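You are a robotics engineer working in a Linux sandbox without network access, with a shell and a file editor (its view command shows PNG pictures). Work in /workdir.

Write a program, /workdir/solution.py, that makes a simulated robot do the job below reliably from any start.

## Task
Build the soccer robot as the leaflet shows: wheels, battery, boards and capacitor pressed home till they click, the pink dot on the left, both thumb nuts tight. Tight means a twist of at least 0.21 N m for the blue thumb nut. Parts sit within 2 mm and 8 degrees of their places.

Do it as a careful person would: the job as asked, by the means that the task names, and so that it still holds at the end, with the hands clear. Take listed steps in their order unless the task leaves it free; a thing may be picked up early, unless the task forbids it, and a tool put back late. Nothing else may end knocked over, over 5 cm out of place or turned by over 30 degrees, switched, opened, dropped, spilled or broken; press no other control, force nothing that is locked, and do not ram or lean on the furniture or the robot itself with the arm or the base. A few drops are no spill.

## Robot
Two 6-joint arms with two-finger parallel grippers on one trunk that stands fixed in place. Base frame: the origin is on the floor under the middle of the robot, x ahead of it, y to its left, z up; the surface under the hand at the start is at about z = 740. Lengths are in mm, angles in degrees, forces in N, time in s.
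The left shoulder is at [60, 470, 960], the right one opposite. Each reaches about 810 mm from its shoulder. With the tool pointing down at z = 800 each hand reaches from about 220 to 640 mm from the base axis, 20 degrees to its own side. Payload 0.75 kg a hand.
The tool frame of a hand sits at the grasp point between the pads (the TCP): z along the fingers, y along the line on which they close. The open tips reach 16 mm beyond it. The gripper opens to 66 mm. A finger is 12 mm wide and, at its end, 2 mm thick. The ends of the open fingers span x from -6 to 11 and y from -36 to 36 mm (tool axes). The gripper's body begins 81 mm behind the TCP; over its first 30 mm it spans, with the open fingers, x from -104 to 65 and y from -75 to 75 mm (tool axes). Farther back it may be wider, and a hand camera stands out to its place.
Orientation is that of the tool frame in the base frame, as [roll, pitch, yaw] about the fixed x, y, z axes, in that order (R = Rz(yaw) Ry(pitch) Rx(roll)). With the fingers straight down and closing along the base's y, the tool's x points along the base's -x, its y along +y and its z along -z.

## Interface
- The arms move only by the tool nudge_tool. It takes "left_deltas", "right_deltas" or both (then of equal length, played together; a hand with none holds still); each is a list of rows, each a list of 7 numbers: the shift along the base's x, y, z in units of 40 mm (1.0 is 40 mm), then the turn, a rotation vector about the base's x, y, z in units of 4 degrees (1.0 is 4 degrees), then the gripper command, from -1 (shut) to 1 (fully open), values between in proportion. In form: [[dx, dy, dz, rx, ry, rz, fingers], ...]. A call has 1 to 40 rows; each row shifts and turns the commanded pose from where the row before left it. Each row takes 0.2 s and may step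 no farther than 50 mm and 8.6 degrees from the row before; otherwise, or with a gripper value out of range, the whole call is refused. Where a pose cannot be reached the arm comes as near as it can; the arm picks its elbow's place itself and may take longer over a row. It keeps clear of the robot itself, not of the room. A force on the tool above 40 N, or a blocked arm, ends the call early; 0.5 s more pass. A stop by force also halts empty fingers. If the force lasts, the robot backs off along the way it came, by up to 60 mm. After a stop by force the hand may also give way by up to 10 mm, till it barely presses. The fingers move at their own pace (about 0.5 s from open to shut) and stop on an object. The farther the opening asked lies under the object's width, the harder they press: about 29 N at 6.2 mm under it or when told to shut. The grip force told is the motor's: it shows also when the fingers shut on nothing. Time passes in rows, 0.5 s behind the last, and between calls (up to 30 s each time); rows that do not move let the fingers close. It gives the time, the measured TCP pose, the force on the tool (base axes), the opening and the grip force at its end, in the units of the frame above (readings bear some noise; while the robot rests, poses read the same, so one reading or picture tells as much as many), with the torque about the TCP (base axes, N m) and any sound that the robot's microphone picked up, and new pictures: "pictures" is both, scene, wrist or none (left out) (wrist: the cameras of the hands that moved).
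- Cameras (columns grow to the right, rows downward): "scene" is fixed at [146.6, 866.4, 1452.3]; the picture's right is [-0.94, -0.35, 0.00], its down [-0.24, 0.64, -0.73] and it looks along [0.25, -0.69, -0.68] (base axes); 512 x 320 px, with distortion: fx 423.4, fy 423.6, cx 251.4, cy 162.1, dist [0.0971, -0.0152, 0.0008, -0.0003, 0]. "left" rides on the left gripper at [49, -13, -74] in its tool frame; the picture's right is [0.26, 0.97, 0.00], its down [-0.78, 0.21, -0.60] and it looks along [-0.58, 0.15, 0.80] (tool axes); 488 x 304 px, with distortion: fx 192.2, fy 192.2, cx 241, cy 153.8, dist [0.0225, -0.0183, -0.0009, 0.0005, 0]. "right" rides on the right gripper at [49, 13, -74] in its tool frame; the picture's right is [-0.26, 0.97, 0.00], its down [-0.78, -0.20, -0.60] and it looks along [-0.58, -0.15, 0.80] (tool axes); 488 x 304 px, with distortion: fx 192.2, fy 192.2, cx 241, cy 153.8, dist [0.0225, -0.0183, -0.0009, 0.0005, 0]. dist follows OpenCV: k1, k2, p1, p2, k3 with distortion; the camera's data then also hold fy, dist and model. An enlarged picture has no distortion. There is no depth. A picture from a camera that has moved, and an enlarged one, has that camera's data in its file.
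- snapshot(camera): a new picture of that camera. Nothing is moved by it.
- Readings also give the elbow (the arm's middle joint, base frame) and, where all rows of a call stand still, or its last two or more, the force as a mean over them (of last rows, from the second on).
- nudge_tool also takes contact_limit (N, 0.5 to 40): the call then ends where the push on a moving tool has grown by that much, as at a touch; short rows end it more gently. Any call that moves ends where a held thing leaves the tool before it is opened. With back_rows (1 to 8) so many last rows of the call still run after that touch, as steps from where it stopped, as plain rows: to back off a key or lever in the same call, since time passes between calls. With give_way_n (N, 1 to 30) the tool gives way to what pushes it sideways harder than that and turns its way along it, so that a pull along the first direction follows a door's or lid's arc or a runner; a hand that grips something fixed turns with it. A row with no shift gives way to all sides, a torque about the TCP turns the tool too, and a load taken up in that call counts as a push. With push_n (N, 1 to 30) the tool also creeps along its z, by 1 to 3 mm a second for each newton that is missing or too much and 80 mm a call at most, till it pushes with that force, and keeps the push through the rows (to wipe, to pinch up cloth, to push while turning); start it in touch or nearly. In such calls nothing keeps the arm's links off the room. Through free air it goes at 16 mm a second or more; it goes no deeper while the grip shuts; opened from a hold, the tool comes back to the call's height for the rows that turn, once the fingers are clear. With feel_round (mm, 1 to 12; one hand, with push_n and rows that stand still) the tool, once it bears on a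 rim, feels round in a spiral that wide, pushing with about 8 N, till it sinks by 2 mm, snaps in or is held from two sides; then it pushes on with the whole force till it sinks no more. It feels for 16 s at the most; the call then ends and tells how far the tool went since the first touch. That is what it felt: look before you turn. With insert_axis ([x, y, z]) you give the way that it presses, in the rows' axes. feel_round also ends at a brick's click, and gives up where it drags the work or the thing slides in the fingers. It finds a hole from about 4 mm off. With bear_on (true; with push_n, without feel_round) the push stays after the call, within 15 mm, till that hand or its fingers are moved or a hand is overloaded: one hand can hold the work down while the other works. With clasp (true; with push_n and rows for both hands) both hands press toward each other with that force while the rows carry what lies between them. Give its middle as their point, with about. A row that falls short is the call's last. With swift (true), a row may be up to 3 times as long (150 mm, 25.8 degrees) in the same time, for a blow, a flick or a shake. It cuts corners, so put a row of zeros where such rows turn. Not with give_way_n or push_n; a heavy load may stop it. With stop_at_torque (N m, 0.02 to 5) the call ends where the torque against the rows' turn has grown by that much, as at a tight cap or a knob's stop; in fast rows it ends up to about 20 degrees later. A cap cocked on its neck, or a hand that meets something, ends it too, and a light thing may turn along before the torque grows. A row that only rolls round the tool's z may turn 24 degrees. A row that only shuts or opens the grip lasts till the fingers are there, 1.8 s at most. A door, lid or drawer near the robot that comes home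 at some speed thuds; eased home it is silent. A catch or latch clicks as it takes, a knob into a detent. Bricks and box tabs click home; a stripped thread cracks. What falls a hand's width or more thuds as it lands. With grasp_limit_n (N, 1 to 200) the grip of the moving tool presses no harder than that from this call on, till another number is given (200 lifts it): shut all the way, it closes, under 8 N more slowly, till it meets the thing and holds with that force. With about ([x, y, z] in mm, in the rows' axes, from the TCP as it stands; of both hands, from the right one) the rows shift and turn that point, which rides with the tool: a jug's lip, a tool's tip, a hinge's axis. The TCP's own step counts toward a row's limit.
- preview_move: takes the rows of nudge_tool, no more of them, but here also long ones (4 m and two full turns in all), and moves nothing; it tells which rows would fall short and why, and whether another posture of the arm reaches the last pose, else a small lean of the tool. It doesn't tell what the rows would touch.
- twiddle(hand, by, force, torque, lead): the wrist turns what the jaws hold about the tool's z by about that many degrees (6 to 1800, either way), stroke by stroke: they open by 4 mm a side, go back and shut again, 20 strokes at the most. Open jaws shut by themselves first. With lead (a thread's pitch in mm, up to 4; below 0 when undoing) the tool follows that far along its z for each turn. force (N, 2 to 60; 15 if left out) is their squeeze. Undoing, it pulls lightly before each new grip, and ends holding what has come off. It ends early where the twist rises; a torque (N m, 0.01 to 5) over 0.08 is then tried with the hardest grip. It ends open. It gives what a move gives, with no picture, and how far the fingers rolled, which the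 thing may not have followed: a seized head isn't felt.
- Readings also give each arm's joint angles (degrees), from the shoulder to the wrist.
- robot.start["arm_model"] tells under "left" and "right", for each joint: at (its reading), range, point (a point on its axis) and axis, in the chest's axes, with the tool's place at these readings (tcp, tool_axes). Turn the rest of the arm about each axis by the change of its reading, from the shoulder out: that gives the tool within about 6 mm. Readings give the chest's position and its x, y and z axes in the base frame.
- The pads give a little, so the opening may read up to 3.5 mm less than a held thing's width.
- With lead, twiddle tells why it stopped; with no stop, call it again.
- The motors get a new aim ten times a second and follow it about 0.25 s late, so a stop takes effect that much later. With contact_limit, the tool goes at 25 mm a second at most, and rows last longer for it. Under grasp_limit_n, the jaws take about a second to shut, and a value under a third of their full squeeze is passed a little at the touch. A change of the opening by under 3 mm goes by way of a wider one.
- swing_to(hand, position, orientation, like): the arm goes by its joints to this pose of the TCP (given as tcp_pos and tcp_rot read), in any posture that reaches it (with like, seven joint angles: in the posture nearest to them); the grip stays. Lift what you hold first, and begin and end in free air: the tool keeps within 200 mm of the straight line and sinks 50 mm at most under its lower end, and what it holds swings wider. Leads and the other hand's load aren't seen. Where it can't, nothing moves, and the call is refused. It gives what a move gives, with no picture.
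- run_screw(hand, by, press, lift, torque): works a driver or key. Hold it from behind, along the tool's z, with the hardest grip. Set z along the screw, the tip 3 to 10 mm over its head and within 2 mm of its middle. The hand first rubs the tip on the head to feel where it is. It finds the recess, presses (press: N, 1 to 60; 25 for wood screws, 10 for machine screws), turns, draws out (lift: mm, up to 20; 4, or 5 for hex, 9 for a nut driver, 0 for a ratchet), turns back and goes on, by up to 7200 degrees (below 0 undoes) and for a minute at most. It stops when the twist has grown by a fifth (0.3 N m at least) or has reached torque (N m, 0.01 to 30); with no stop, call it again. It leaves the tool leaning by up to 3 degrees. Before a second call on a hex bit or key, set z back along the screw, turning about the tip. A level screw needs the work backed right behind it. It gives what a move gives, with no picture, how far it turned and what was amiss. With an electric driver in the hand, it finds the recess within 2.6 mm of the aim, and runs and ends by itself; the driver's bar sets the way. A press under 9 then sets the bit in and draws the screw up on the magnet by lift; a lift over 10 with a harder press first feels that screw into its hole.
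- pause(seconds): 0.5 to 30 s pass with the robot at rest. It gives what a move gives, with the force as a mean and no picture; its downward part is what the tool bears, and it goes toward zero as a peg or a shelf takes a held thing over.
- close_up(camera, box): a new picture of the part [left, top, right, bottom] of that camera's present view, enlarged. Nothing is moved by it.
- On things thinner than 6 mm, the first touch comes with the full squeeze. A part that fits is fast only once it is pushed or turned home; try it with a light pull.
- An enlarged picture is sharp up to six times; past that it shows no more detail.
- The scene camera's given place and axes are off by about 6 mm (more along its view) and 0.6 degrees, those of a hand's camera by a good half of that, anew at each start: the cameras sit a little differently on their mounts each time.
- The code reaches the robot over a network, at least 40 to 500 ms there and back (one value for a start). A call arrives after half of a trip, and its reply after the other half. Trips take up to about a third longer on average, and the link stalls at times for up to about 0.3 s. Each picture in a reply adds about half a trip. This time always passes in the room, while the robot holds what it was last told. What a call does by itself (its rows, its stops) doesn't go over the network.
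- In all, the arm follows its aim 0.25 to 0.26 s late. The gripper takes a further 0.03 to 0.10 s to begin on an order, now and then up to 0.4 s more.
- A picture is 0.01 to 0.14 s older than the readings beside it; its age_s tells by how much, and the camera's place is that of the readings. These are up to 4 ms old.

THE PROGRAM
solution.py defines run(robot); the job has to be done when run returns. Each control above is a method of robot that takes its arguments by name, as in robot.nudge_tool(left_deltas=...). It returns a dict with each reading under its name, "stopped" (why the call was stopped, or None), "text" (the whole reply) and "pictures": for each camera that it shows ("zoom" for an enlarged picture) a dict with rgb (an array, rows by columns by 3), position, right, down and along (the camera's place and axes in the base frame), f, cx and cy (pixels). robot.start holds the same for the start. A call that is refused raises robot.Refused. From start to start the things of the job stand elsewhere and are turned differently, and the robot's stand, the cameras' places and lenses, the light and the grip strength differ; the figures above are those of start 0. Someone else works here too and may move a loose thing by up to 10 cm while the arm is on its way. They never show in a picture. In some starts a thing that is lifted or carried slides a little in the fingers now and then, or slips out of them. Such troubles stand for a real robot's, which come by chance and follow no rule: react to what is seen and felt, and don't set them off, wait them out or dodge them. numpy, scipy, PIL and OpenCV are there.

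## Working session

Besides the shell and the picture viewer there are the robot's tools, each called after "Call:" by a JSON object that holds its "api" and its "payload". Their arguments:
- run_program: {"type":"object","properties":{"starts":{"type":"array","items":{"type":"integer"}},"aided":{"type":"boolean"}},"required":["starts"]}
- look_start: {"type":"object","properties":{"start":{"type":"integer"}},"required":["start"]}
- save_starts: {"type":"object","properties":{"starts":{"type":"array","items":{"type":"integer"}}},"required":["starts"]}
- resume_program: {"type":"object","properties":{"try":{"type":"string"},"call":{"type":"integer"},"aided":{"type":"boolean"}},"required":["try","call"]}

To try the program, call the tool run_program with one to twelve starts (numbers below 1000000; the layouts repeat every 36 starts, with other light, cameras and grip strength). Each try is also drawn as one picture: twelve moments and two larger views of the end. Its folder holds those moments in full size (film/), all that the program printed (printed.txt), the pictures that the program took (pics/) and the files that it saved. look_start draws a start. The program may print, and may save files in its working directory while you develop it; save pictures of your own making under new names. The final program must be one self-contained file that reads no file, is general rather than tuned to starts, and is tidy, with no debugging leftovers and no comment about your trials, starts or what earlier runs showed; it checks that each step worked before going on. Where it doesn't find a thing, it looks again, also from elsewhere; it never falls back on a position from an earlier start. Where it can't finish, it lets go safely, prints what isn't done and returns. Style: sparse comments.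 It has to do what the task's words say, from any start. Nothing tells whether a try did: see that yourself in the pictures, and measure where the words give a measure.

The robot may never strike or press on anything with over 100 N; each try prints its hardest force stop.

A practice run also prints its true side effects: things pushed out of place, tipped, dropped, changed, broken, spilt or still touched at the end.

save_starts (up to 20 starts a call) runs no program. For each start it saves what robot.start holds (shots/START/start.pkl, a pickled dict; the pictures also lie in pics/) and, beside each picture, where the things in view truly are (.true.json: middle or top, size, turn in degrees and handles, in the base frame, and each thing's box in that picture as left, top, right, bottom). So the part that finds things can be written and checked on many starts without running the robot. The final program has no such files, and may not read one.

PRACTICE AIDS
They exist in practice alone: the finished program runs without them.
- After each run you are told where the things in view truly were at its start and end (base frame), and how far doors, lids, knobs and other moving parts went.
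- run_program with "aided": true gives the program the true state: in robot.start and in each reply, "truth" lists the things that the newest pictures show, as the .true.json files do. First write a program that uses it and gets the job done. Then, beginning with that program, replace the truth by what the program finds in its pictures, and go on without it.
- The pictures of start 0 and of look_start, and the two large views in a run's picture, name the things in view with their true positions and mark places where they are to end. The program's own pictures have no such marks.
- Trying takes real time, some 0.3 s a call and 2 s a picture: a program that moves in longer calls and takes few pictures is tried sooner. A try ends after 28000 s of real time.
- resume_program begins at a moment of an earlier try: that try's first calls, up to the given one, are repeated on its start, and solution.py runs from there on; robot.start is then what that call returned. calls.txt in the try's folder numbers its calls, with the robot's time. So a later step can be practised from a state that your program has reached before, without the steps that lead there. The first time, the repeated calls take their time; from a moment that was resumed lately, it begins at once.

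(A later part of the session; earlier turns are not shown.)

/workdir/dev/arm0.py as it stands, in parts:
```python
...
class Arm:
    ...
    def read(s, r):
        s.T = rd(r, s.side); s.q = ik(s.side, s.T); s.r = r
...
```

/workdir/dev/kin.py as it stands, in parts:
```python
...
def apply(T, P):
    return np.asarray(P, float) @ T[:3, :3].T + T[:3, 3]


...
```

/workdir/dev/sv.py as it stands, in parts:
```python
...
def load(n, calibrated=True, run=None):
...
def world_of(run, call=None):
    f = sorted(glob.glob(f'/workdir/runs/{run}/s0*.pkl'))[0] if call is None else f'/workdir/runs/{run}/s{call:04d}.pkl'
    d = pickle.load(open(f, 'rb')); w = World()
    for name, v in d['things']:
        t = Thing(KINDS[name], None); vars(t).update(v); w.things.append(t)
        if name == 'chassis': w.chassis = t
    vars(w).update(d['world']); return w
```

View /workdir/v/m.png

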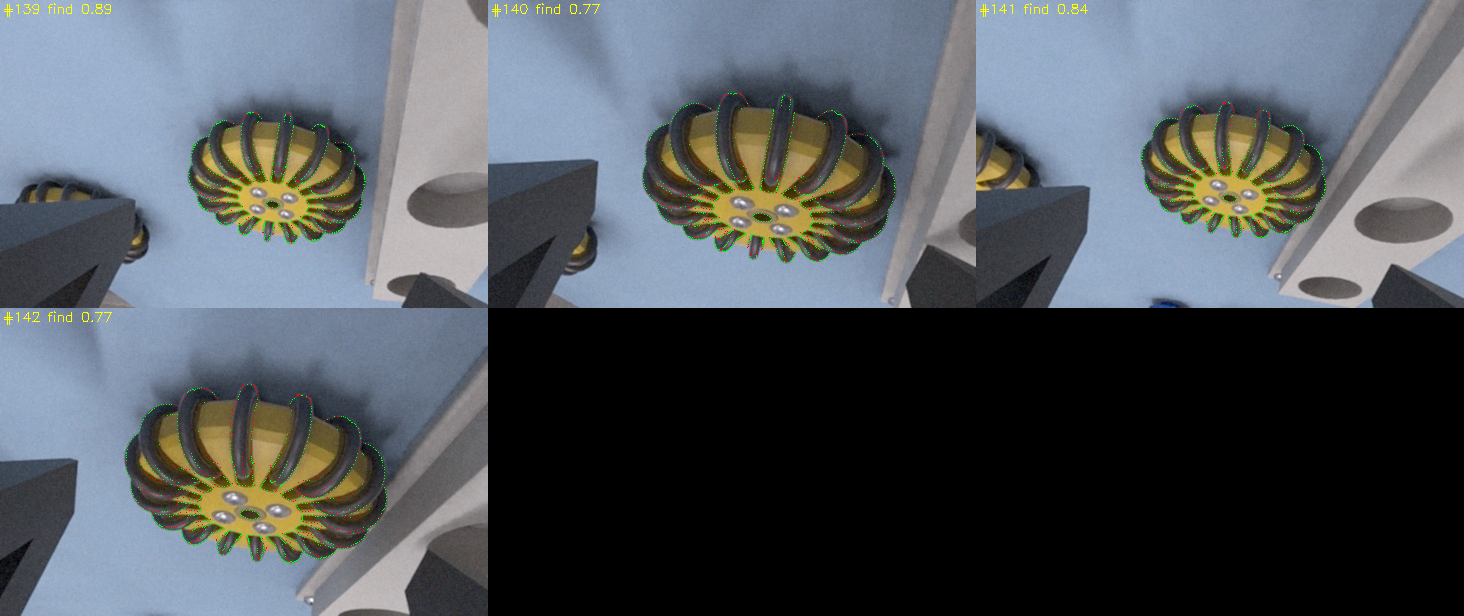

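```bash
cd /workdir; cat dev/find.py; cat > dev/x2.py <<'E'
exec(open('/workdir/dev/sv.py').read())
w = world_of('042_start44', 365)
c = w.clutter; k = np.linalg.norm(c[:, :2] - (378, 126), axis=1) < 150
P = c[k]
im = np.full((600, 600, 3), 255, np.uint8)
for p in P[np.argsort(P[:, 2])]:
    h = int(np.clip((p[2] - 740) * 4, 0, 255))
    cv2.circle(im, (int(300 - 2 * (p[1] - 126)), int(300 - 2 * (p[0] - 378))), 4, (255 - h, 0, h), -1)
for t in w.things:
    for p in apply(t.T, t.kind.points)[::7]: cv2.circle(im, (int(300 - 2 * (p[1] - 126)), int(300 - 2 * (p[0] - 378))), 1, (0, 160, 0), -1)
f = cv2.imread('/workdir/runs/042_start44/pics/' + sorted(os.listdir('/workdir/runs/042_start44/pics'))[0]) 
cv2.imwrite('/workdir/v/m.png', im)
print(len(P), P[:, 2].min(), P[:, 2].max())
E
./py dev/x2.py; ls runs/042_start44/film
```

```text
# ---------------------------------------------------------------- finding things in wide pictures

TINTS = ('other', 'table', 'yellow', 'orange', 'red', 'green', 'blue', 'pink', 'pale', 'dark', 'finger')


def tints(view):
    """The rough colour of each pixel, judged beside the colour of the table."""
    if not hasattr(view, 'tint'):
        uv = np.mgrid[:view.size[1], :view.size[0]][::-1].transpose(1, 2, 0)
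        fingers = np.isfinite(render(view, [(fingers_shape(round(view.width, 1)), view.tool)], uv[::4, ::4].reshape(-1, 2))[0])
        fingers = cv2.dilate(cv2.resize(fingers.reshape(uv[::4, ::4].shape[:2]).astype(np.uint8), view.size), np.ones((13, 13))) > 0
        rgb = view.smooth(1.) + 4
        r, g, b = np.log(rgb).transpose(2, 0, 1)
        bluish = (b - r > 0.2) & (b - r < 0.9) & (g - r > 0.08) & (g > 3.9) & ~fingers
        table = np.median(rgb[bluish], 0) if bluish.mean() > 0.01 else COLOURS[0, :3]
        view.rgb = (view.rgb * (COLOURS[0, :3] / table)).clip(0, 255).astype(np.uint8)
        View.smooth.cache_clear()
        r, g, b = np.log(view.smooth(1.) + 8).transpose(2, 0, 1)
        rules = {'table': (np.abs(b - r - 0.38) < 0.17) & (np.abs(g - r - 0.17) < 0.1) & (g > 4.1) & (g < 5.2),
                 'yellow': (g - b > 0.2) & (r - g > -0.12) & (r - g < 0.42) & (r > 4),
                 'orange': (r - g >= 0.42) & (g - b > 0.2), 'red': (r - g > 0.4) & (np.abs(g - b) <= 0.2) & (r - b > 0.35),
                 'green': (g - r > 0.25) & (g - b > 0.05), 'blue': (b - r > 0.62) & (b - g > 0.3),
                 'pink': (r - g > 0.35) & (b - g > 0.25), 'pale': (r > 5.05) & (np.abs(b - r) < 0.2) & (np.abs(g - r) < 0.15),
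                 'dark': np.maximum(r, b) < 4.1, 'finger': fingers}
        view.tint = np.zeros(r.shape, np.uint8)
        for name in ('dark', *(n for n in rules if n != 'dark')):
            view.tint[rules[name]] = TINTS.index(name)
    return view.tint


# For each kind: how many there are, the height of its usual stand, and its telltale patches (tint, a tint beside it,
# least and most area in mm2, the patch's middle).
MARKS = {'deck': (1, 14, [('yellow', 'green', 30, 300, (5, -42.5, 8)), ('green', 'green', 3000, 30000, (8, 0, 0))]),
         'bar': (1, 10, [('pink', 'dark', 200, 900, (0, 34, 8)), ('dark', 'dark', 3500, 10000, (0, 0, 4))]),
         'wheel': (4, 0, [('yellow', 'yellow', 700, 3500, (0, 0, 8))]), 'battery': (1, 0, [('orange', 'orange', 400, 5000, (0, 0, 15))]),
         'nut': (2, 0, [('blue', 'blue', 200, 1100, (0, 0, 11))]), 'solenoid': (1, 0, [('red', 'red', 30, 1500, (-31, 0, 14))]),
         'motor': (4, 0, [('yellow', 'yellow', 20, 650, (0, 0, 17))]), 'red': (1, 3, [('red', 'red', 25, 2400, (0, 0, 36))]),
         'blue': (1, 3, [('blue', 'blue', 15, 1700, (0, 0, 36))]),
         'spacer': (2, 0, [('pale', 'pale', 70, 400, (0, 0, 40)), ('pale', 'pale', 150, 1000, (0, 0, 20))]),
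         'capacitor': (1, 2, [('dark', 'dark', 25, 1600, (0, 0, 32)), ('pale', 'dark', 60, 400, (0, 0, 45))])}
# Where the upper face bears screws or lettering that the other faces lack, and the tint round them.
BADGES = {'wheel': (np.c_[polygon(6.5, 36), np.full(36, 14)], 'yellow'),
          'battery': (np.mgrid[-9:10:3, -24:25:3, 26:27].reshape(3, -1).T, 'orange')}
AXIAL = ('motor', 'spacer', 'nut', 'capacitor')


def landing(view, uv, height):
    rays, eye = view.rays(uv), view.T[:3, 3]
    return eye + rays * ((height - eye[2]) / np.minimum(rays[..., 2], -1e-3))[..., None]


def lookup(view, image, P, outside):
    uv = view.project(P)
    x, y = np.clip(uv, 0, view.size - 1).round().astype(int).T
    return np.where(view.inside(uv, 0), image[y, x], outside)


def tinted(view, P, *names):
    """Which points show one of these tints; those outside the picture count as behind a finger."""
    return np.isin(lookup(view, tints(view), P, TINTS.index('finger')), [TINTS.index(n) for n in names])


def in_reach(P):
    return (P[..., 0] > 170) & (np.hypot(P[..., 0] - 60, np.abs(P[..., 1]) - 470) < 800) & (np.abs(P[..., 1]) < 680)


def covered(view, things):
    """The pixels that these things hide, and a narrow rim."""
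    mask = np.zeros(view.size[::-1], np.uint8)
    for t in things:
        uv = view.project(apply(t.T, t.kind.points))
        mask[tuple(uv[view.inside(uv, 0)].round().astype(int).T[::-1])] = 1
    return cv2.dilate(mask, cv2.getStructuringElement(cv2.MORPH_ELLIPSE, (11, 11))) > 0


def patches(view, hidden, tint, beside, least, most):
    near = cv2.dilate((tints(view) == TINTS.index(beside)).astype(np.uint8), np.ones((21, 21)))
    mask = cv2.morphologyEx(near * ((tints(view) == TINTS.index(tint)) & ~hidden), cv2.MORPH_CLOSE, np.ones((3, 3)))
    _, _, stats, uv = cv2.connectedComponentsWithStats(mask)
    rays, P = view.rays(uv[1:]), landing(view, uv[1:], TABLE + 20)
    area = stats[1:, 4] * (((P - view.T[:3, 3]) @ view.T[:3, 2]) / view.f) ** 2 * (rays @ view.T[:3, 2]) / np.sqrt(np.maximum(-rays[:, 2], .1))
    return uv[1:][(area > least) & (area < most) & (rays[:, 2] < -0.5) & in_reach(P)]


def neighbours(view, things, p):
    """The fingers, and the things that stand near the line of sight to p."""
    way = unit(p - view.T[:3, 3])
    return [(fingers_shape(round(view.width, 1)), view.tool)] + [
        (t.kind.shape, t.T) for t in things if np.linalg.norm(np.cross(t.centre - p, way)) < t.kind.shape.radius + 70]


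def showing(views, p, first=None):
    """The pictures in which the point is not behind a finger, the nearest first."""
    ring = p + np.c_[polygon(14, 6), np.zeros(6)]
    clear = [v for v in views if v is first or tinted(v, ring, 'finger').sum() < 2 and unit(p - v.T[:3, 3])[2] < -0.45]
    return sorted(clear, key=lambda v: np.linalg.norm(p - v.T[:3, 3]) / v.f * (v is not first))


def badge(view, kind, T):
    """How much the marks on the upper face speak for this pose."""
    if kind.name not in BADGES or T[2, 2] < 0.8:
        return 0
    points, tint = BADGES[kind.name]
    red, _, blue = view.at(view.project(apply(T, points)), 0.5).T
    return 25 * np.clip(((blue > 0.55 * red).mean() - 0.1) / 0.08, -1, 1) * (not tinted(view, apply(T, points), 'finger').any())


def looks(kind, T):
    """The shape to look for; the turn of a standing capacitor's plug is told later."""
    return CAN if kind.name == 'capacitor' and T[2, 2] > 0.9 else kind.shape


def confirm(views, things, kind, T, slack):
    """Follow a guess through the pictures that show it. Gives the pose, the share of edges found and their weight."""
    shape, cov, places, tally, bonus = looks(kind, T), spread(slack), [], [], 0
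    for view in views:
        others = neighbours(view, things, apply(T, shape.mid))
        found, share, tight = fit([view], shape, T, others, cov, 4.5 + shape.radius / 25 * (not tally))
        total = Edges(view, shape, found, others).weight.sum()
        if total > 10:
            tally.append((share, total))
            if share > 0.45:
                T, cov = found, tight + spread((2, 2, 1.5, .5, .5, 1))
                places.append(apply(T, shape.mid))
                bonus += badge(view, kind, T)
        if len(tally) == 1 and share < 0.4:
            break
    if not places:
        return T, 0., 0.
    share, total = np.array(tally).T
    surety = (share @ total + 0.3 * 15) / (total.sum() + 15) - 0.12 * (len(tally) < 2)
    return pose(np.mean(places, 0) - places[-1]) @ T, surety, (share - 0.45) @ total + bonus


def explain(views, things, kind, view, uv, anchor, supports):
    """The pose of a part of this kind that best explains a patch, as confirm gives it."""
    guesses, shape = [], kind.shape
    for rest in kind.rests:
        axial = abs(rest[2, 2]) > 0.9 and kind.name in AXIAL
        for yaw in (0, 7.5, 15) if kind.name == 'wheel' else range(0, 1 if axial else 360, 10 if shape.radius > 60 else 15):
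            T = spin(Z, yaw) @ rest
            for height in supports:
                p = landing(view, uv, height + apply(T, anchor)[2])
                U = pose(p - apply(T, anchor)) @ T
                pixel = np.linalg.norm(p - view.T[:3, 3]) / view.f
                e = Edges(view, looks(kind, U), U, neighbours(view, (), p), max(3., shape.radius / pixel / 14), 100)
                shift, score = e.shift(U, (10 + shape.radius / 6) / pixel)
                guesses.append((score, pose(landing(view, uv + shift, p[2]) - p) @ U))
    best, tried = (None, 0., -np.inf), []
    for _, T in sorted(guesses, key=lambda g: -g[0]):
        if len(tried) < 5 and all(np.linalg.norm(misfit(kind, T, U)[3:]) > 25 or abs(T[2, 3] - U[2, 3]) > 14 or T[2, 2] * U[2, 2] < -0.5 for U in tried):
            tried.append(T)
            tilt = 6 if kind.name == 'deck' else 3
            found = confirm(showing(views, apply(T, shape.mid), view)[:4], things, kind, T, (5, 5, 6, tilt, tilt, 8))
            best = max(best, found, key=lambda f: f[2])
    return best


def settled(kind, T):
    """The pose put flat on the table if it nearly is, and how far it may be off."""
    for rest in kind.rests:
        level = nudged(T, np.r_[0, 0, 0, np.degrees(np.cross(T[:3, :3] @ rest[2, :3], Z))], apply(T, kind.shape.mid))
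        if kind.name in AXIAL and abs(rest[2, 2]) < 0.5:
            level = nudged(T, np.r_[0, 0, 0, np.degrees(np.cross(T[:3, 2], unit(T[:3, 2] * (1, 1, 0))))], apply(T, kind.shape.mid))
        elif level[2, :3] @ rest[2, :3] < 0.99:
            continue
        sink = TABLE + apply(rest, kind.shape.mid)[2] - apply(T, kind.shape.mid)[2]
        if np.linalg.norm(rotvec(level @ inv(T))) < 4 and sink > -2.5 and kind.name not in SOCKETS:
            return pose(Z * sink) @ level, (4, 4, 1.5, .5, .5, 5)
    return T, (4, 4, 3, 3, 3, 5)


def detect(views, things, name, wanted, anywhere=False, fresh=None, most=60):
    """Up to so many parts of a kind that the known things (the chassis first) do not account for, starting from the fresh views."""
    kind, found, seeds = KINDS[name], [], []
    _, stand, marks = MARKS[name]
    for view in fresh or views:
        hidden = covered(view, [t for t in things if not (anywhere and t.fitted)])
        for k, (*patch, anchor) in enumerate(marks):
            for uv in patches(view, hidden, *patch):
                p = landing(view, uv, TABLE + 20)
                seeds.append((np.linalg.norm(p - view.T[:3, 3]) + 1000 * k, view, uv, anchor, p))
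    for _, view, uv, anchor, p in sorted(seeds, key=lambda s: s[0])[:most]:
        sure = [T for T, share, _ in found if share > 0.68]
        if len(sure) >= wanted:
            break
        if any(np.linalg.norm(view.project(apply(T, kind.shape.mid)) - uv) < kind.shape.radius for T in sure):
            continue
        supports = [TABLE + stand, *[TABLE] * bool(anywhere and stand > 8)]
        if anywhere and np.linalg.norm((landing(view, uv, things[0].T[2, 3] + 30) - things[0].centre)[:2]) < 110:
            supports += [things[0].T[2, 3] + h for h in (2, 20, 36, 56, 76)]
        T, share, weight = explain(views, things, kind, view, uv, anchor, supports)
        trace('seed', name, p, share, weight)
        if share > 0.52 and all(np.linalg.norm(apply(T, kind.shape.mid) - t.centre) > 12 for t in things[1:]):
            rivals = [f for f in found if np.linalg.norm(apply(f[0], kind.shape.mid) - apply(T, kind.shape.mid)) < 17]
            found = [f for f in found if not any(f is r for r in rivals)] + [max([*rivals, (T, share, weight)], key=lambda f: f[2])]
    return [Thing(kind, *settled(kind, T), share) for T, share, _ in sorted(found, key=lambda f: -f[1])[:wanted]]


def keyed(views, things, T):
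    """The capacitor's pose with its turn told by its plug and by the lettering over its key."""
    shape, turns = KINDS['capacitor'].shape, np.arange(0, 360, 3)
    label = np.mgrid[-10.9:-10:1, -5.5:5.6:0.25, 29.5:32.6:0.5].reshape(3, -1).T
    score = np.zeros(len(turns))
    for view in views:
        others = neighbours(view, things, apply(T, shape.mid))
        U, share, _ = fit([view], CAN, T, others, (4, 4, 3, 1, 1, 1), 4, 6)
        U = nudged(U, np.r_[0, 0, 0, -U[:3, 2] * (rotvec(U @ inv(T)) @ U[:3, 2])], U[:3, 3])
        grey = view.smooth(0.7).mean(2)
        size = int(2 * view.f / np.linalg.norm(U[:3, 3] - view.T[:3, 3])) | 1
        ink = cv2.morphologyEx(grey, cv2.MORPH_TOPHAT, np.ones((size, size))) > 22
        for k, a in enumerate(turns if share > 0.4 else ()):
            W = U @ spin(Z, a)
            e = Edges(view, shape, W, others)
            if len(e.P):
                *_, offset, quality = e.search(W, 3., 1.)
                score[k] += (e.weight * (((quality > 0.2) & (np.abs(offset) < 1.6)) - 0.45))[e.P[:, 2] < 11.9].sum()
            facing = np.clip(3 * (unit(view.T[:3, 3] - apply(W, label[0])) @ -W[:3, 0] - 0.2), 0, 1)
            score[k] += facing * 60 * (lookup(view, ink, apply(W, label), False).mean() - 0.12)
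    score = score + (np.roll(score, 1) + np.roll(score, -1)) / 2
    k = score.argmax()
    a, b, c = np.roll(score, 1 - k)[:3]
    trace('note', 'keyed', turns[k], b, score[np.abs((turns - turns[k] + 180) % 360 - 180) > 25].max())
    return T @ spin(Z, turns[k] + 1.5 * (a - c) / min(a - 2 * b + c, -1e-6))


def spot_chassis(views):
    """The picture that shows the chassis best and its pose there, for arms whose errors are not known yet."""
    kind, seeds, best = KINDS['chassis'], [], (None, None, 0.5)
    grid = np.mgrid[200:800:6, -500:500:6, TABLE + PLATE:TABLE + PLATE + 1].transpose(1, 2, 3, 0)[:, :, 0]
    r = 6 * np.hypot(*np.mgrid[-24:25, -24:25])
    for view in views:
        plate, table = (tinted(view, grid.reshape(-1, 3), *names).reshape(grid.shape[:2]) * 1. for names in (('other', 'pale', 'dark'), ('table',)))
        disc, ring = (cv2.filter2D(a, -1, k / k.sum(), borderType=cv2.BORDER_CONSTANT) for a, k in ((plate, r < 80), (table, (r > 105) & (r < 140))))
        score = disc ** 4 * ring
        seeds.append((score.max(), view, grid.reshape(-1, 3)[score.argmax()]))
    for _, view, p in sorted(seeds, key=lambda s: -s[0]):
        T, share, _ = explain([view], (), kind, view, view.project(p), (5, 0, 0), [TABLE + PLATE - 4])
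        best = max(best, (view, T, share), key=lambda b: b[2])
        if share > 0.6:
            break
    return best[:2]


def carve(views, things):
    """Points on whatever stands on the table besides these things, and places where the table is bare."""
    grid = np.mgrid[170:900:6, -700:700:6, TABLE:TABLE + 1].transpose(1, 2, 3, 0)[:, :, 0]
    P = grid.reshape(-1, 3)
    bare = np.any([tinted(v, P, 'table') for v in views], 0).reshape(grid.shape[:2]).astype(np.uint8)
    _, labels, stats, _ = cv2.connectedComponentsWithStats(cv2.erode(bare, np.ones((3, 3))))
    top = cv2.fillConvexPoly(0 * bare, cv2.convexHull(cv2.findNonZero((labels == 1 + stats[1:, 4].argmax()).astype(np.uint8))), 1)
    standing = (cv2.erode(top, np.ones((3, 3))) > 0).ravel() & in_reach(P) & ~np.all([tinted(v, P, 'finger') for v in views], 0)
    clear = [cv2.erode(((tints(v) == TINTS.index('table')) | covered(v, things)).astype(np.uint8), np.ones((3, 3))) for v in views]
    layers = []
    for z in range(3, 220, 6):
        standing[standing] = ~np.any([lookup(v, mask, P[standing] + z * Z, 0) for v, mask in zip(views, clear)], 0)
        standing = cv2.morphologyEx(standing.reshape(bare.shape).astype(np.uint8), cv2.MORPH_OPEN, np.ones((2, 1))).ravel() & standing > 0
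        layers.append(standing.reshape(bare.shape).astype(np.uint8))
    shells = [P[(layer > cv2.erode(above, np.ones((3, 3)))).ravel()] + (3 + 6 * k) * Z for k, (layer, above) in enumerate(zip(layers, layers[1:] + [0 * bare]))]
    return np.vstack(shells), grid[::2, ::2][cv2.erode(bare & top, np.ones((9, 9)))[::2, ::2] > 0][:, :2]
258 743.0 767.0
00_0s.png
01_36s.png
02_57s.png
03_96s.png
04_137s.png
05_231s.png
06_301s.png
07_429s.png
08_599s.png
09_786s.png
10_872s.png
11_969s.png
```

View /workdir/v/m.png

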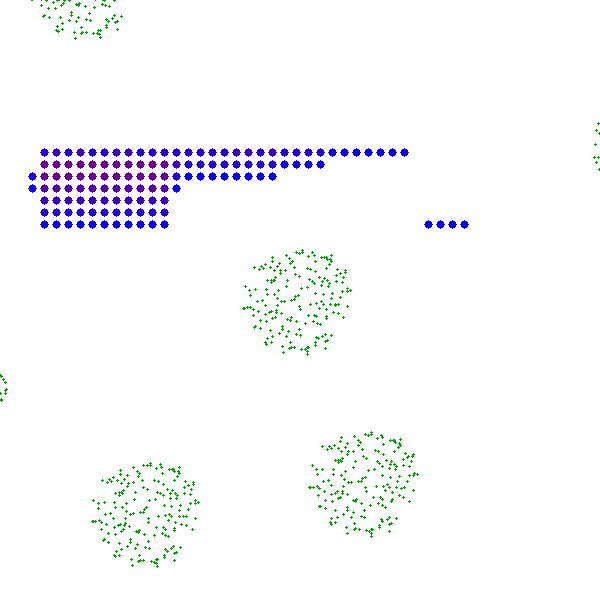

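View /workdir/runs/042_start44/film.png

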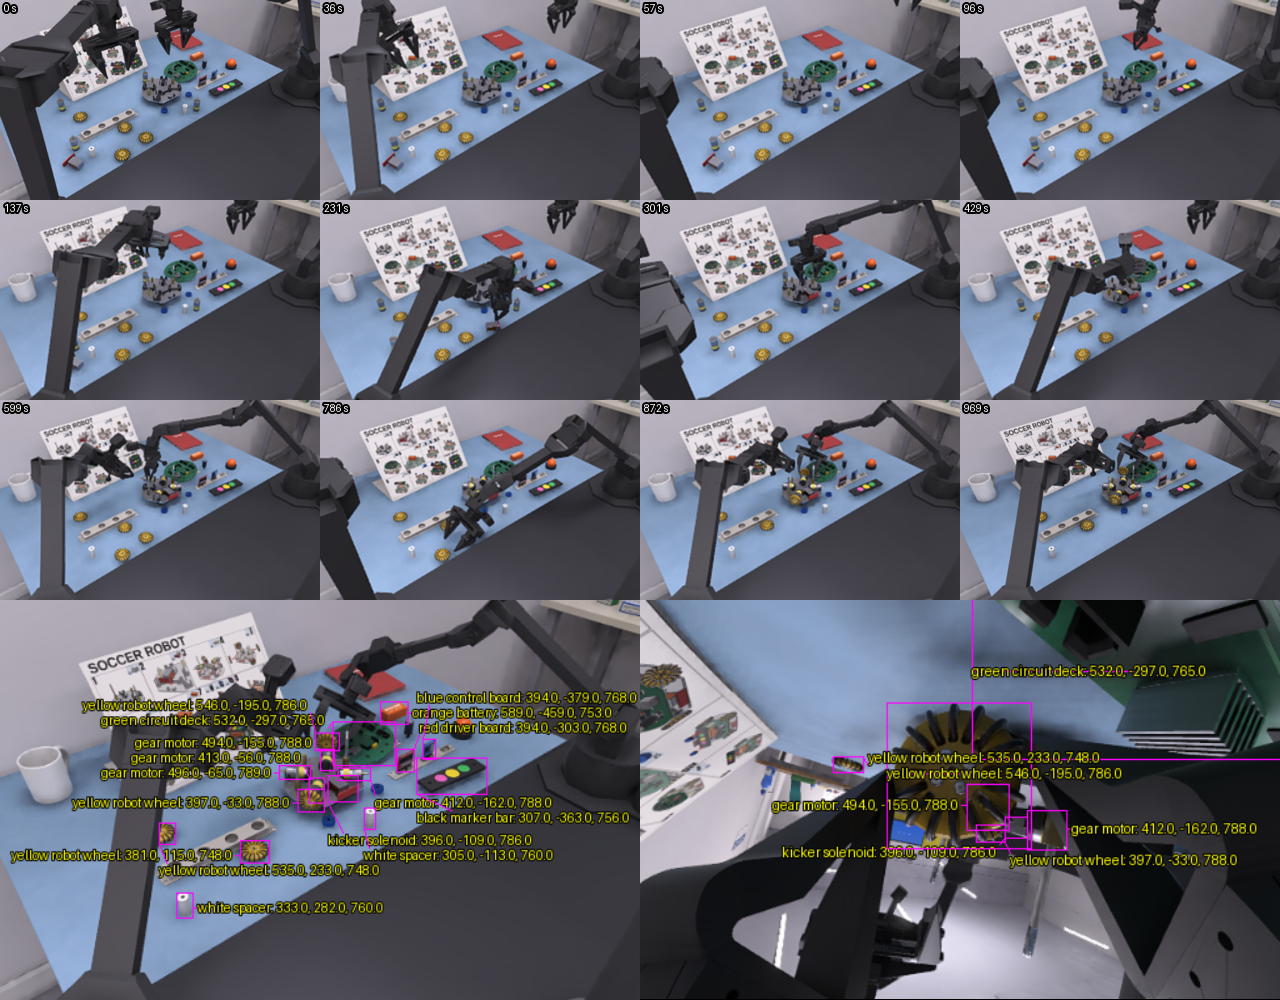

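```bash
cd /workdir; W=160 ./tl 042_start44 815 935 "sight\|find\|news" | head -90
```

```text
817 watch 7 2.0 0.8 1.9 245.0 [27.4 -81.9 -50.3] [-56.9 81.5 -10.9]
818 aim [-15.9 18.1 5.4 1.1 1.1 0.6] [0.5 1. 0.7 0.6 0.5 0.6]
820 near 14.7 [-0.6 -0.6 7.6] [1.2 1.1 0.5] [2.3 0.8 -3.1]
820 aim [-10.5 8.8 8.5 0.9 0.9 0.6] [0.5 0.9 0.6 0.6 0.5 0.7]
822 near 10.0 [-0.8 -0.8 8.3] [1.2 1.4 0.5] [15.6 2.8 -6.7]
824 near 5.7 [-0.7 -0.7 7.5] [1.3 1.6 0.4] [15.7 3.8 -7. ]
825 aim [-18. 14.3 6.2 1.5 1.5 0.7] [0.5 0.9 0.6 0.6 0.5 0.6]
828 near 16.2 [-1.3 -1.4 4.6] [0.8 0.8 -0.3] [-4.6 -1.8 2. ]
828 aim [-12.9 10.2 4.8 0.8 0.8 -0.3] [0.5 0.9 0.6 0.6 0.5 0.7]
830 near 9.4 [-0.6 -0.6 4.2] [1.1 1.7 0.4] [17.5 3.2 -6.3]
832 near 6.6 [-0.6 -0.6 6.4] [1. 1.6 0.7] [14.9 3.2 -6.6]
833 aim [-18.9 14.1 5.7 1.3 1.3 0.7] [0.5 1. 0.7 0.6 0.5 0.6]
836 near 15.4 [0.7 0.7 3.3] [1. 1.5 0.6] [16.6 2.9 -6. ]
836 aim [-10.1 11.1 2.8 1.2 1.2 0.4] [0.5 0.9 0.6 0.6 0.5 0.6]
838 near 11.6 [-0.3 -0.3 5.1] [0.9 1.7 0.6] [12.2 2.7 -5.9]
840 near 7.4 [-0.4 -0.4 5. ] [0.9 1.5 0.6] [15.2 4.5 -6.5]
841 down 14.9 18.9 [-2.3 -2.4 4.7 0.9 1.8 0.7] [-2.9 0.2 -3.5] 
842 down 12.4 15.9 [-2.3 -2.3 5.9 1.1 1.7 0.7] [14.9 4.5 -6.4] 
844 down 9.9 13.9 [-1.6 -1.6 5.6 1. 1.5 0.8] [14.8 3.8 -6.4] 
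845 down 7.4 11.9 [-1.6 -1.6 6.3 1.1 1.7 0.8] [15.3 4.3 -7.6] 
846 down 5.4 10.8 [-2.9 -3. 5.5 1. 2.1 0.9] [12.9 2.8 -7.8] 
848 down 4.3 10.7 [-1.5 -1.5 5.9 1.1 1.6 0.9] [0.9 -0.2 -4.6] 
850 down 2.2 10.4 [-1.2 -1.2 7.3 1.2 1.7 1. ] [8.3 -0.1 -5.4] 
854 rocked 10.4 [-1.6 -1.6 4.2 1. 1.7 1.1] [-2.8 0.1 -4.8] 
855 down 1.9 10.3 [-2. -2. 5.9 1.2 2. 1.6] [18.2 2.2 -6.3] 
855 aim [-2. -0.9 3.8 1.2 1.3 1. ] [0.4 0.8 0.6 0.7 0.5 0.6]
855 left 10.8 [-1.5 -1.5 4. 1.2 1.3 1. ] [18.2 2.2 -6.3] 
858 down 8.3 11.8 [-2.3 -2.3 5.7 1.1 2. 1.2] [11.7 3.1 -6.2] 
859 down 5.8 11.2 [-3.5 -3.5 4. 1. 2.4 1.2] [11.4 2.9 -6.7] 
860 down 3.3 10.8 [-1.8 -1.8 5.9 1.1 2.2 1.6] [16.8 2.1 -7.7] 
865 rocked 10.8 [-2.5 -2.5 6.9 1.2 1.6 1.3] [-12.9 -3.5 2.4] 
866 down 2.3 10.6 [-1.6 -1.6 6.9 1.1 1.6 1. ] [-10 -5.7 1.4] 
866 aim [-2.2 -0.7 6.8 1.1 1.1 0.9] [0.4 0.8 0.6 0.7 0.6 0.7]
866 left 11.0 [-1.5 -1.6 7.1 1.1 1.1 0.9] [-10 -5.7 1.4] 
869 aim [-21.2 13.7 12.6 2.6 2.6 2. ] [0.5 0.9 0.6 0.6 0.5 0.6]
872 near 16.2 [-1.5 -1.5 8.2] [0.8 1.2 0.2] [-4.1 -0.2 0.4]
872 aim [-12. 10.4 7.7 0.9 0.9 0.3] [0.4 0.9 0.6 0.6 0.5 0.6]
874 near 10.9 [-2.8 -2.8 5. ] [0.6 0.8 0 ] [-12.4 -2.6 1.7]
876 near 5.7 [-0.7 -0.7 4. ] [0.7 1.5 0.6] [17.2 2.4 -6.4]
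877 aim [-19.4 15.5 4.7 1.3 1.3 0.8] [0.5 1. 0.7 0.6 0.5 0.6]
880 near 15.9 [0.4 0.4 3. ] [0.9 1.4 0.6] [15.4 3.6 -6.5]
880 aim [-10.9 11.3 2.5 1.2 1.2 0.6] [0.5 1. 0.6 0.6 0.5 0.6]
882 near 8.5 [-0.2 -0.2 4.8] [0.9 1.3 0.8] [14.2 3.6 -5.6]
883 near 5.8 [-0.5 -0.5 5. ] [0.7 1.1 0.8] [8.5 1.6 -5.9]
885 aim [-18.7 13.3 5.2 1.2 1.2 0.9] [0.5 1. 0.7 0.6 0.5 0.6]
887 near 15.0 [-0.6 -0.6 3.7] [0.8 1.1 0.6] [16.3 3. -5.9]
887 aim [-10.9 10 3.1 1. 1. 0.8] [0.5 1. 0.7 0.7 0.5 0.6]
890 near 10.6 [-2.2 -2.2 3.8] [0.5 1.4 0.8] [14.4 3. -6.4]
891 near 5.5 [-0.9 -0.9 3.6] [0.6 1.3 0.8] [6.3 0.9 -5.1]
893 down 13.0 16.5 [-3.2 -3.2 3.3 0.7 1.4 1.2] [-1. 0.5 -5. ] 
894 down 10.5 14.7 [-2.1 -2.2 2.8 0.7 1.3 1. ] [0.3 0.6 -3.6] 
896 down 8.2 13.4 [-3.2 -3.3 3.9 0.7 1.6 1.2] [10.8 1.9 -5. ] 
897 down 6.9 12.0 [-3.1 -3.1 4.7 0.8 1.5 1.3] [13.8 3.2 -6.7] 
898 down 5.5 11.0 [-2.6 -2.6 3.7 0.6 1.4 1.1] [7.9 1.9 -5. ] 
900 down 4.5 10.7 [-2.3 -2.3 4.9 0.7 1.3 1.4] [7. 0.6 -6.1] 
901 down 2.2 10.6 [-2.4 -2.4 5.9 0.7 1.8 1.5] [17.1 2.1 -6.5] 
906 rocked 10.5 [-3.4 -3.4 1.3 0.5 1.8 1.4] [5.6 0.9 -4.6] 
907 down 2.0 10.6 [-3.6 -3.6 2.4 0.8 1.9 1.6] [15.5 2.3 -6.1] 
907 aim [-2.2 -1.2 0.8 1.3 1.3 1.2] [0.4 0.9 0.6 0.6 0.5 0.6]
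907 left 10.8 [-1.8 -1.8 1.1 1.3 1.3 1.2] [15.5 2.3 -6.1] 
909 down 8.3 12.7 [-2.3 -2.3 1.6 0.5 1.9 1.6] [13. 2.7 -5.1] 
910 down 6.2 11.8 [-3.5 -3.5 2.7 0.7 2.3 1.8] [13.5 2.7 -6.5] 
912 down 5.3 11.1 [-3. -3. 3.3 0.8 2. 2. ] [3.9 0.1 -4.5] 
913 down 2.8 11.1 [-3.1 -3.1 3.6 0.8 2.4 2.1] [17.1 2.5 -7.3] 
918 rocked 11.0 [-2. -2. 8.2 0.8 1.2 1.5] [-0.7 -0.7 -0.8] 
919 down 2.5 10.8 [-2.6 -2.7 3.9 0.3 1.1 1.2] [-10.4 -3.6 2.8] 
919 aim [-3.3 -2.3 4. 0.5 0.5 1.2] [0.4 0.9 0.6 0.7 0.5 0.7]
919 left 10.7 [-2.9 -2.9 4.1 0.5 0.5 1.2] [-10.4 -3.6 2.8] 
922 aim [-24.7 13.5 6.5 1.6 1.6 2.6] [0.5 1. 0.6 0.6 0.5 0.6]
924 near 17.9 [-2.9 -2.9 4.5] [0.1 0.6 0.4] [0.2 -1. 1.5]
924 aim [-15.1 9.8 4.6 0.3 0.3 0.4] [0.5 1. 0.6 0.6 0.5 0.6]
927 near 10.3 [-2.1 -2.1 3.4] [0.6 1.2 1. ] [16.2 3.5 -6.6]
928 near 6.8 [-2.3 -2.3 2.4] [0.7 1.4 1.2] [13.7 2.2 -5.6]
929 aim [-18.3 13.7 3.9 1.2 1.2 1.3] [0.5 1. 0.6 0.6 0.5 0.6]
932 near 15.8 [-1.4 -1.4 4. ] [0.4 0.3 0.3] [2.7 -0.3 0.8]
932 aim [-13.1 9.9 4.1 0.4 0.4 0.1] [0.5 1. 0.6 0.6 0.5 0.6]
934 near 9.6 [-1.1 -1.1 3.3] [0.5 1.3 0.8] [15.6 2.7 -6.8]
```

```bash
cd /workdir; grep -n -B14 -A4 "short step" runs/042_start39/log.txt | grep -v "sight\|find" | cut -c1-170 | head -30; echo; grep -n -B14 -A4 "does not sit" runs/042_start41/log.txt | cut -c1-170 | head -30
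```

```text
679-1090 down 6.1 10.9 [-1.8 -1.9 -0.  -0.5  0.4 -0. ] [-2.8 -4.   4.1] 
684-1090 news [-0.5 -0.4  0.4  2.4 -1.7  0.4] 5.9 [ 0.1 -0.2 -0.5  1.9 -1.3  0.7]
685-1090 aim [-2.1 -1.5 -0.  -8.4  6.  -1.5] [0.3 0.3 0.4 1.  1.4 0.5]
686-1090 left 9.6 [-3.4 -3.3 -0.  -8.4  6.  -1.5] [-2.8 -4.   4.1] 
691-1094 news [-0.1 -0.7  0.6  0.9 -0.5 -0.3] 2.5 [-0.  -0.  -0.   0.6 -0.5  0.2]
692-1094 aim [ -0.8  -1.8 -19.9  -9.4   6.7  -2.3] [0.3 0.3 0.3 0.8 1.1 0.5]
693:1094.0 ENOUGH TROUBLE a short step leaves the reach of the arm

217-478 #97 sight 0.82 moved [-0.2 -1.2 -0.8] [ 0.6 -0.1 -0.2] sd 0.14 
218-478 #98 find 0.42 moved [-1.1  1.1  7.6] [-0.7 -0.5  0.3] sd 4.89 T514,143,792 E517,148,796
219-478 #99 sight 0.84 moved [ 0.5 -1.  -0.1] [-0.2 -0.1 -0.4] sd 0.18 
220-478 #100 find 0.80 moved [-0.6  1.4  2.9] [-7.2 -5.1  0.2] sd 5.04 T514,143,792 E518,148,791
221-478 after [-0.6  1.4  2.9 -7.2 -5.1  0.2] [0.3 0.6 1.3 4.  5.1 1.1]
222-498 #101 sight 0.75 moved [ 0.7 -0.5 -0.2] [-0.2  0.  -0.3] sd 0.17 
223-498 #102 find 0.73 moved [-0.1  0.2  1.4] [-1.8 -3.9  0.5] sd 7.92 T514,143,792 E518,149,792
224-498 after [ -0.7   1.5   4.3 -10.2  -7.3   0.3] [0.3 0.7 0.5 5.9 7.9 2.1]
225-515 #103 sight 0.73 moved [-0.2 -0.3 -0.9] [ 0.1 -0.1 -0.1] sd 0.18 
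226-515 #104 find 0.64 moved [0.2 0.3 0.4] [-2.1  1.4  0.3] sd 15.15 T514,143,792 E517,149,792
227-515 after [ -0.5   1.8   4.7 -10.9  -7.8   1.1] [ 0.6  0.4  0.3 10.9 15.2  4.1]
228-532 #105 sight 0.74 moved [ 0.7 -1.3 -0. ] [-0.3  0.1 -0.5] sd 0.25 
229-532 #106 find 0.77 moved [-0.2 -0.1  0.1] [ 2.9 -4.1  1.1] sd 5.05 T514,143,792 E518,148,793
230-532 after [ -0.7   1.7   4.8 -11.   -7.8   0.9] [0.3 0.3 0.3 3.6 5.1 1.5]
231:532 TROUBLE the motor does not sit in its place
232-532 WAY motor left 1.0 True None [ 1.   0.   0.  -8.6  0.  22.5]
233-543 #107 find 0.83 moved [-0.4  0.1 -0.3] [0.3 0.6 1.2] sd 1.61 T514,143,792 E517,150,793
234-544 #108 find 0.86 moved [ 0.2 -0.1  0. ] [-0.1 -0.   0.1] sd 1.09 T514,143,792 E517,149,793
235-548 gripped motor 23.8 25 [ 0.4  0.6  0.5  0.3 -0.2 -0.1]
```

```bash
cd /workdir; cat > dev/x2.py <<'E'
exec(open('/workdir/dev/sv.py').read())
np.set_printoptions(precision=2, suppress=True, linewidth=200)
run, t0, t1, side = sys.argv[1], float(sys.argv[2]), float(sys.argv[3]), sys.argv[4]
f = open(f'/workdir/runs/{run}/joints.pkl', 'rb')
while True:
    try: d = pickle.load(f)
    except EOFError: break
    if t0 <= d['t'] <= t1 and d['side'] == side:
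        print('%.0f' % d['t'], 'F' if d['free'] else '-', 'want', d['path'][-1][:5] - d['start'][:5], 'err', (d['path'][-1] - d['q'])[:5], 'lead2,3', (d['commands'][-1] - d['q'])[1:3], 'band2', d['band'][:, 1], 'band3', d['band'][:, 2], d['force'].round(0))
        q = d['q']
print(q)
E
./py dev/x2.py 042_start44 795 850 right; W=160 ./tl 042_start44 770 815 "sight\|find\|news" | tail -12
```

```text
795 - want [ 0.01 -5.28  1.56 -2.85  3.37] err [-0.01  0.54 -2.76 -4.14  3.23] lead2,3 [-2.74 -2.95] band2 [-3.27 -0.62] band3 [-0.9  -0.19] [ 6. 14. -7.]
807 F want [-56.45   5.92  -9.08  19.97  62.39] err [-0.06  0.82 -1.98  0.95  2.11] lead2,3 [ 0.23 -2.84] band2 [-3.1  -0.59] band3 [-0.86 -0.15] [-16.  -3.   2.]
808 F want [ 0.86 -0.95  1.67  1.3   0.21] err [-0.02  0.28 -1.13  0.98  1.65] lead2,3 [-2.7  -1.37] band2 [-2.98 -0.47] band3 [-0.94 -0.23] [19.  3. -6.]
820 F want [ 0.85 -0.51  0.81  1.29  0.58] err [-0.11 -0.06 -0.53  1.01  1.76] lead2,3 [-2.91 -0.85] band2 [-2.85 -0.39] band3 [-1.02 -0.32] [ 2.  1. -3.]
822 F want [ 0.37 -1.04  1.13  0.96  0.89] err [-0.05 -0.19 -0.3   1.13  1.83] lead2,3 [-3.05 -0.7 ] band2 [-2.87 -0.4 ] band3 [-1.09 -0.4 ] [16.  3. -7.]
824 F want [ 0.24 -0.91  0.88  1.26  1.33] err [-0.16 -0.1  -0.54  1.18  2.14] lead2,3 [-3.02 -0.99] band2 [-2.92 -0.45] band3 [-1.14 -0.46] [16.  4. -7.]
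825 F want [-1.56  2.45 -5.51  0.57  4.71] err [-0.1  -0.09 -0.1   1.03  1.82] lead2,3 [-0.56 -1.33] band2 [-2.97 -0.47] band3 [-1.23 -0.55] [-16.  -3.   3.]
828 F want [ 0.31  0.06 -0.17  1.58  2.79] err [-0.1  -0.02 -0.14  1.06  1.84] lead2,3 [-0.52 -1.41] band2 [-2.99 -0.5 ] band3 [-1.27 -0.59] [-5. -2.  2.]
830 F want [ 0.5  -2.31  4.1   1.27 -1.1 ] err [-0.12  0.28 -0.68  1.12  1.99] lead2,3 [-2.69 -1.24] band2 [-2.97 -0.51] band3 [-1.24 -0.55] [18.  3. -6.]
832 F want [ 0.17 -0.23  0.39  1.26  1.42] err [-0.03 -0.04 -0.54  0.92  2.16] lead2,3 [-2.93 -1.16] band2 [-2.89 -0.44] band3 [-1.29 -0.62] [15.  3. -7.]
833 F want [-1.4   2.65 -5.8   0.31  4.82] err [-0.07 -0.16 -0.    0.87  1.94] lead2,3 [-0.59 -1.39] band2 [-2.9  -0.43] band3 [-1.39 -0.73] [-16.  -2.   4.]
836 F want [ 0.39 -1.84  3.35  1.44  0.31] err [ 0.01  0.65 -1.38  0.88  2.12] lead2,3 [-2.28 -2.09] band2 [-2.94 -0.5 ] band3 [-1.35 -0.69] [17.  3. -6.]
838 F want [ 0.43 -0.42  0.95  1.35  0.72] err [ 0.13 -0.04 -0.32  0.89  1.91] lead2,3 [-2.88 -1.04] band2 [-2.84 -0.44] band3 [-1.38 -0.73] [12.  3. -6.]
840 F want [ 0.43 -0.51  0.65  1.03  1.38] err [ 0.07 -0.15 -0.13  0.84  1.77] lead2,3 [-3.  -0.9] band2 [-2.86 -0.45] band3 [-1.41 -0.77] [15.  4. -6.]
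841 - want [-0.14 -0.06 -0.36  0.74  1.85] err [-0.09  0.01 -0.04  0.84  1.83] lead2,3 [-2.89 -1.47] band2 [-2.91 -0.49] band3 [-1.43 -0.8 ] [-3.  0. -4.]
842 - want [ 0.12 -0.13  0.3   0.94  1.71] err [-0.16  0.   -0.19  0.91  2.03] lead2,3 [-2.9  -0.99] band2 [-2.9  -0.49] band3 [-1.43 -0.79] [15.  4. -6.]
844 - want [ 0.06 -0.3   0.44  1.02  1.66] err [-0.02  0.17 -0.59  0.75  2.07] lead2,3 [-2.73 -1.38] band2 [-2.9  -0.49] band3 [-1.42 -0.79] [15.  4. -6.]
845 - want [ 0.2  -0.13  0.03  0.86  1.71] err [-0.04  0.23 -0.68  0.94  2.31] lead2,3 [-2.67 -1.54] band2 [-2.9  -0.49] band3 [-1.42 -0.78] [15.  4. -8.]
846 - want [ 0.15 -0.06 -0.09  1.03  1.95] err [-0.04  0.08 -0.18  0.88  2.36] lead2,3 [-2.81 -1.6 ] band2 [-2.9  -0.49] band3 [-1.41 -0.78] [13.  3. -8.]
848 - want [ 0.06 -0.06  0.11  0.93  2.18] err [ 0.18 -0.01 -0.19  0.94  1.94] lead2,3 [-2.9  -0.97] band2 [-2.9  -0.49] band3 [-1.41 -0.78] [ 1. -0. -5.]
850 - want [ 0.35 -0.18  0.19  1.03  1.74] err [ 0.32 -0.1  -0.2   1.04  2.11] lead2,3 [-2.99 -0.98] band2 [-2.89 -0.49] band3 [-1.41 -0.78] [ 8. -0. -5.]
[  14.2    59.43   58.     51.35   81.11 -142.83]
793 gripped wheel 54.0 55.5 [-1.4 -1.7 1.6 -1.9 0.2 -0.1]
795 WAY wheel right 2.6 True None [0.7 0.1 -0.7 -7.9 -1.8 13.9]
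808 aim [-16.4 17.4 6.4 -0.3 -0.3 -0.2] [2.1 1.5 1.4 1.1 1. 1.2]
```

```bash
cd /workdir; ./py dev/x2.py 042_start44 740 796 right;  W=160 ./tl 042_start44 770 796 | tail -12; cat dev/kin.py | sed -n 1,140p
```

```text
753 F want [ 36.66  52.26 -57.2   34.81  10.54] err [-0.29 -0.14 -0.4   1.37  1.17] lead2,3 [-0.56 -0.42] band2 [-2.9  -0.42] band3 [-0.7  -0.02] [0. 0. 1.]
786 F want [ 31.15   5.92   9.59  -5.98 -56.75] err [ 0.18 -0.4  -1.31 -4.34  2.13] lead2,3 [-0.9  -1.39] band2 [-3.07 -0.49] band3 [-0.77 -0.08] [-0. -2.  3.]
788 F want [ 0.71  6.15 -9.9  -6.94  3.86] err [ 0.26 -0.14 -1.76 -4.5   2.82] lead2,3 [-0.75 -2.54] band2 [-3.22 -0.6 ] band3 [-0.78 -0.1 ] [ -6. -13.   3.]
790 F want [ 0.71  5.25 -9.56 -6.95  4.92] err [ 0.36  0.13 -1.51 -3.75  2.57] lead2,3 [-0.53 -2.36] band2 [-3.32 -0.66] band3 [-0.86 -0.16] [-2. -6.  4.]
791 F want [ 0.36  0.13 -1.51 -3.75  2.57] err [ 0.28  0.04 -1.32 -3.95  2.53] lead2,3 [-0.58 -2.26] band2 [-3.27 -0.61] band3 [-0.94 -0.24] [-1. -4.  5.]
792 F want [ 0.28  0.04 -1.32 -3.95  2.53] err [ 0.28  0.04 -1.32 -3.95  2.53] lead2,3 [-0.58 -2.26] band2 [-3.27 -0.61] band3 [-0.94 -0.24] [-1. -5.  6.]
795 - want [ 0.01 -5.28  1.56 -2.85  3.37] err [-0.01  0.54 -2.76 -4.14  3.23] lead2,3 [-2.74 -2.95] band2 [-3.27 -0.62] band3 [-0.9  -0.19] [ 6. 14. -7.]
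[ 67.79  59.56  54.2   30.36  27.55 142.09]
786 #158 find 0.93 [0.9 0.2 -1.8] [-0.1 0 -0.3] sd 0.3 T272,204,748 E273,203,746
788 #159 find 0.88 [-0.1 -0.3 0.5] [-0.1 0 0 ] sd 0.24 T272,204,748 E273,202,747
793 gripped wheel 54.0 55.5 [-1.4 -1.7 1.6 -1.9 0.2 -0.1]
795 #160 find 0.87 [-0.2 -0.1 0.2] [-2.1 -1.1 11.1] sd 0.39 T271,204,790 E272,202,789
795 WAY wheel right 2.6 True None [0.7 0.1 -0.7 -7.9 -1.8 13.9]
import itertools
from collections import namedtuple
from copy import copy
from functools import lru_cache

import numpy as np
import cv2
from scipy.spatial import ConvexHull, cKDTree
from scipy.spatial.transform import Rotation as Rot

X, Y, Z = np.eye(3)
DOWN = np.diag([-1., 1., -1.])


class Trouble(Exception):
    """A step did not go as planned."""


def unit(v):
    v = np.asarray(v, float)
    return v / np.maximum(np.linalg.norm(v, axis=-1, keepdims=True), 1e-9)


def turn(vec):
    """Rotation matrix of a rotation vector in degrees."""
    return cv2.Rodrigues(np.radians(np.asarray(vec, float)))[0]


def rotvec(R):
    return Rot.from_matrix(R[..., :3, :3]).as_rotvec(degrees=True)


def pose(p=(0, 0, 0), R=None):
    T = np.eye(4)
    T[:3, 3] = p
    if R is not None:
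        T[:3, :3] = R
    return T


def spin(axis, deg, p=(0, 0, 0)):
    return pose(p, turn(np.asarray(axis) * deg))


def inv(T):
    return np.linalg.inv(T)


def apply(T, P):
    return np.asarray(P, float) @ T[:3, :3].T + T[:3, 3]


SHOULDER = {'left': np.array([60, 470, 960.]), 'right': np.array([60, -470, 960.])}
SIGNS = {'left': np.array([-1, 1, 1, -1, 1, -1.]), 'right': np.ones(6)}
UPPER, FORE, HAND = np.array([60, 0, 300.]), 300., 199.8
AXES = np.array([Z, Y, Y, Z, Y, Z])
LINKS = np.array([0 * Z, UPPER, FORE * Z, 0 * Z, 0 * Z, HAND * Z])


def chain(side, q):
    """Joint origins, joint axes and tool pose for the six joint angles."""
    R, p, points, axes = np.eye(3), SHOULDER[side], [], []
    for a, axis, link in zip(q, AXES, LINKS):
        points.append(p)
        axes.append(R @ axis)
        R = R @ turn(axis * a)
        p = p + R @ link
    return np.array(points), np.array(axes), pose(p, R)


def fk(side, q):
    return chain(side, q)[2]


def jacobian(side, q):
    """Tool shift (mm) and turn (degrees) for one degree of each joint."""
    points, axes, T = chain(side, q)
    return np.vstack([np.radians(np.cross(axes, T[:3, 3] - points)).T, axes.T])


def ik(side, T):
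    """Joint angles for one tool pose or a stack of them; NaN where out of reach."""
    w = T[..., :3, 3] - HAND * T[..., :3, 2] - SHOULDER[side]
    upper, crook = np.linalg.norm(UPPER), np.arctan2(UPPER[0], UPPER[2])
    head = np.arctan2(w[..., 1], w[..., 0])
    c = ((w ** 2).sum(-1) - upper ** 2 - FORE ** 2) / (2 * upper * FORE)
    bend = np.arccos(np.where(np.abs(c) <= 1, c, np.nan))
    lift = np.arctan2(np.hypot(w[..., 0], w[..., 1]), w[..., 2]) - np.arctan2(FORE * np.sin(bend), upper + FORE * c)
    ch, sh, cp, sp = np.cos(head), np.sin(head), np.cos(lift + bend), np.sin(lift + bend)
    fore = np.stack([np.stack([ch * cp, sh * cp, -sp], -1), np.stack([-sh, ch, 0 * ch], -1),
                     np.stack([ch * sp, sh * sp, cp], -1)], -2)
    M = fore @ T[..., :3, :3]
    return np.degrees(np.stack([head, lift - crook, bend + crook, np.arctan2(M[..., 1, 2], M[..., 0, 2]),
                                np.arccos(np.clip(M[..., 2, 2], -1, 1)), np.arctan2(M[..., 2, 1], -M[..., 2, 0])], -1))
```

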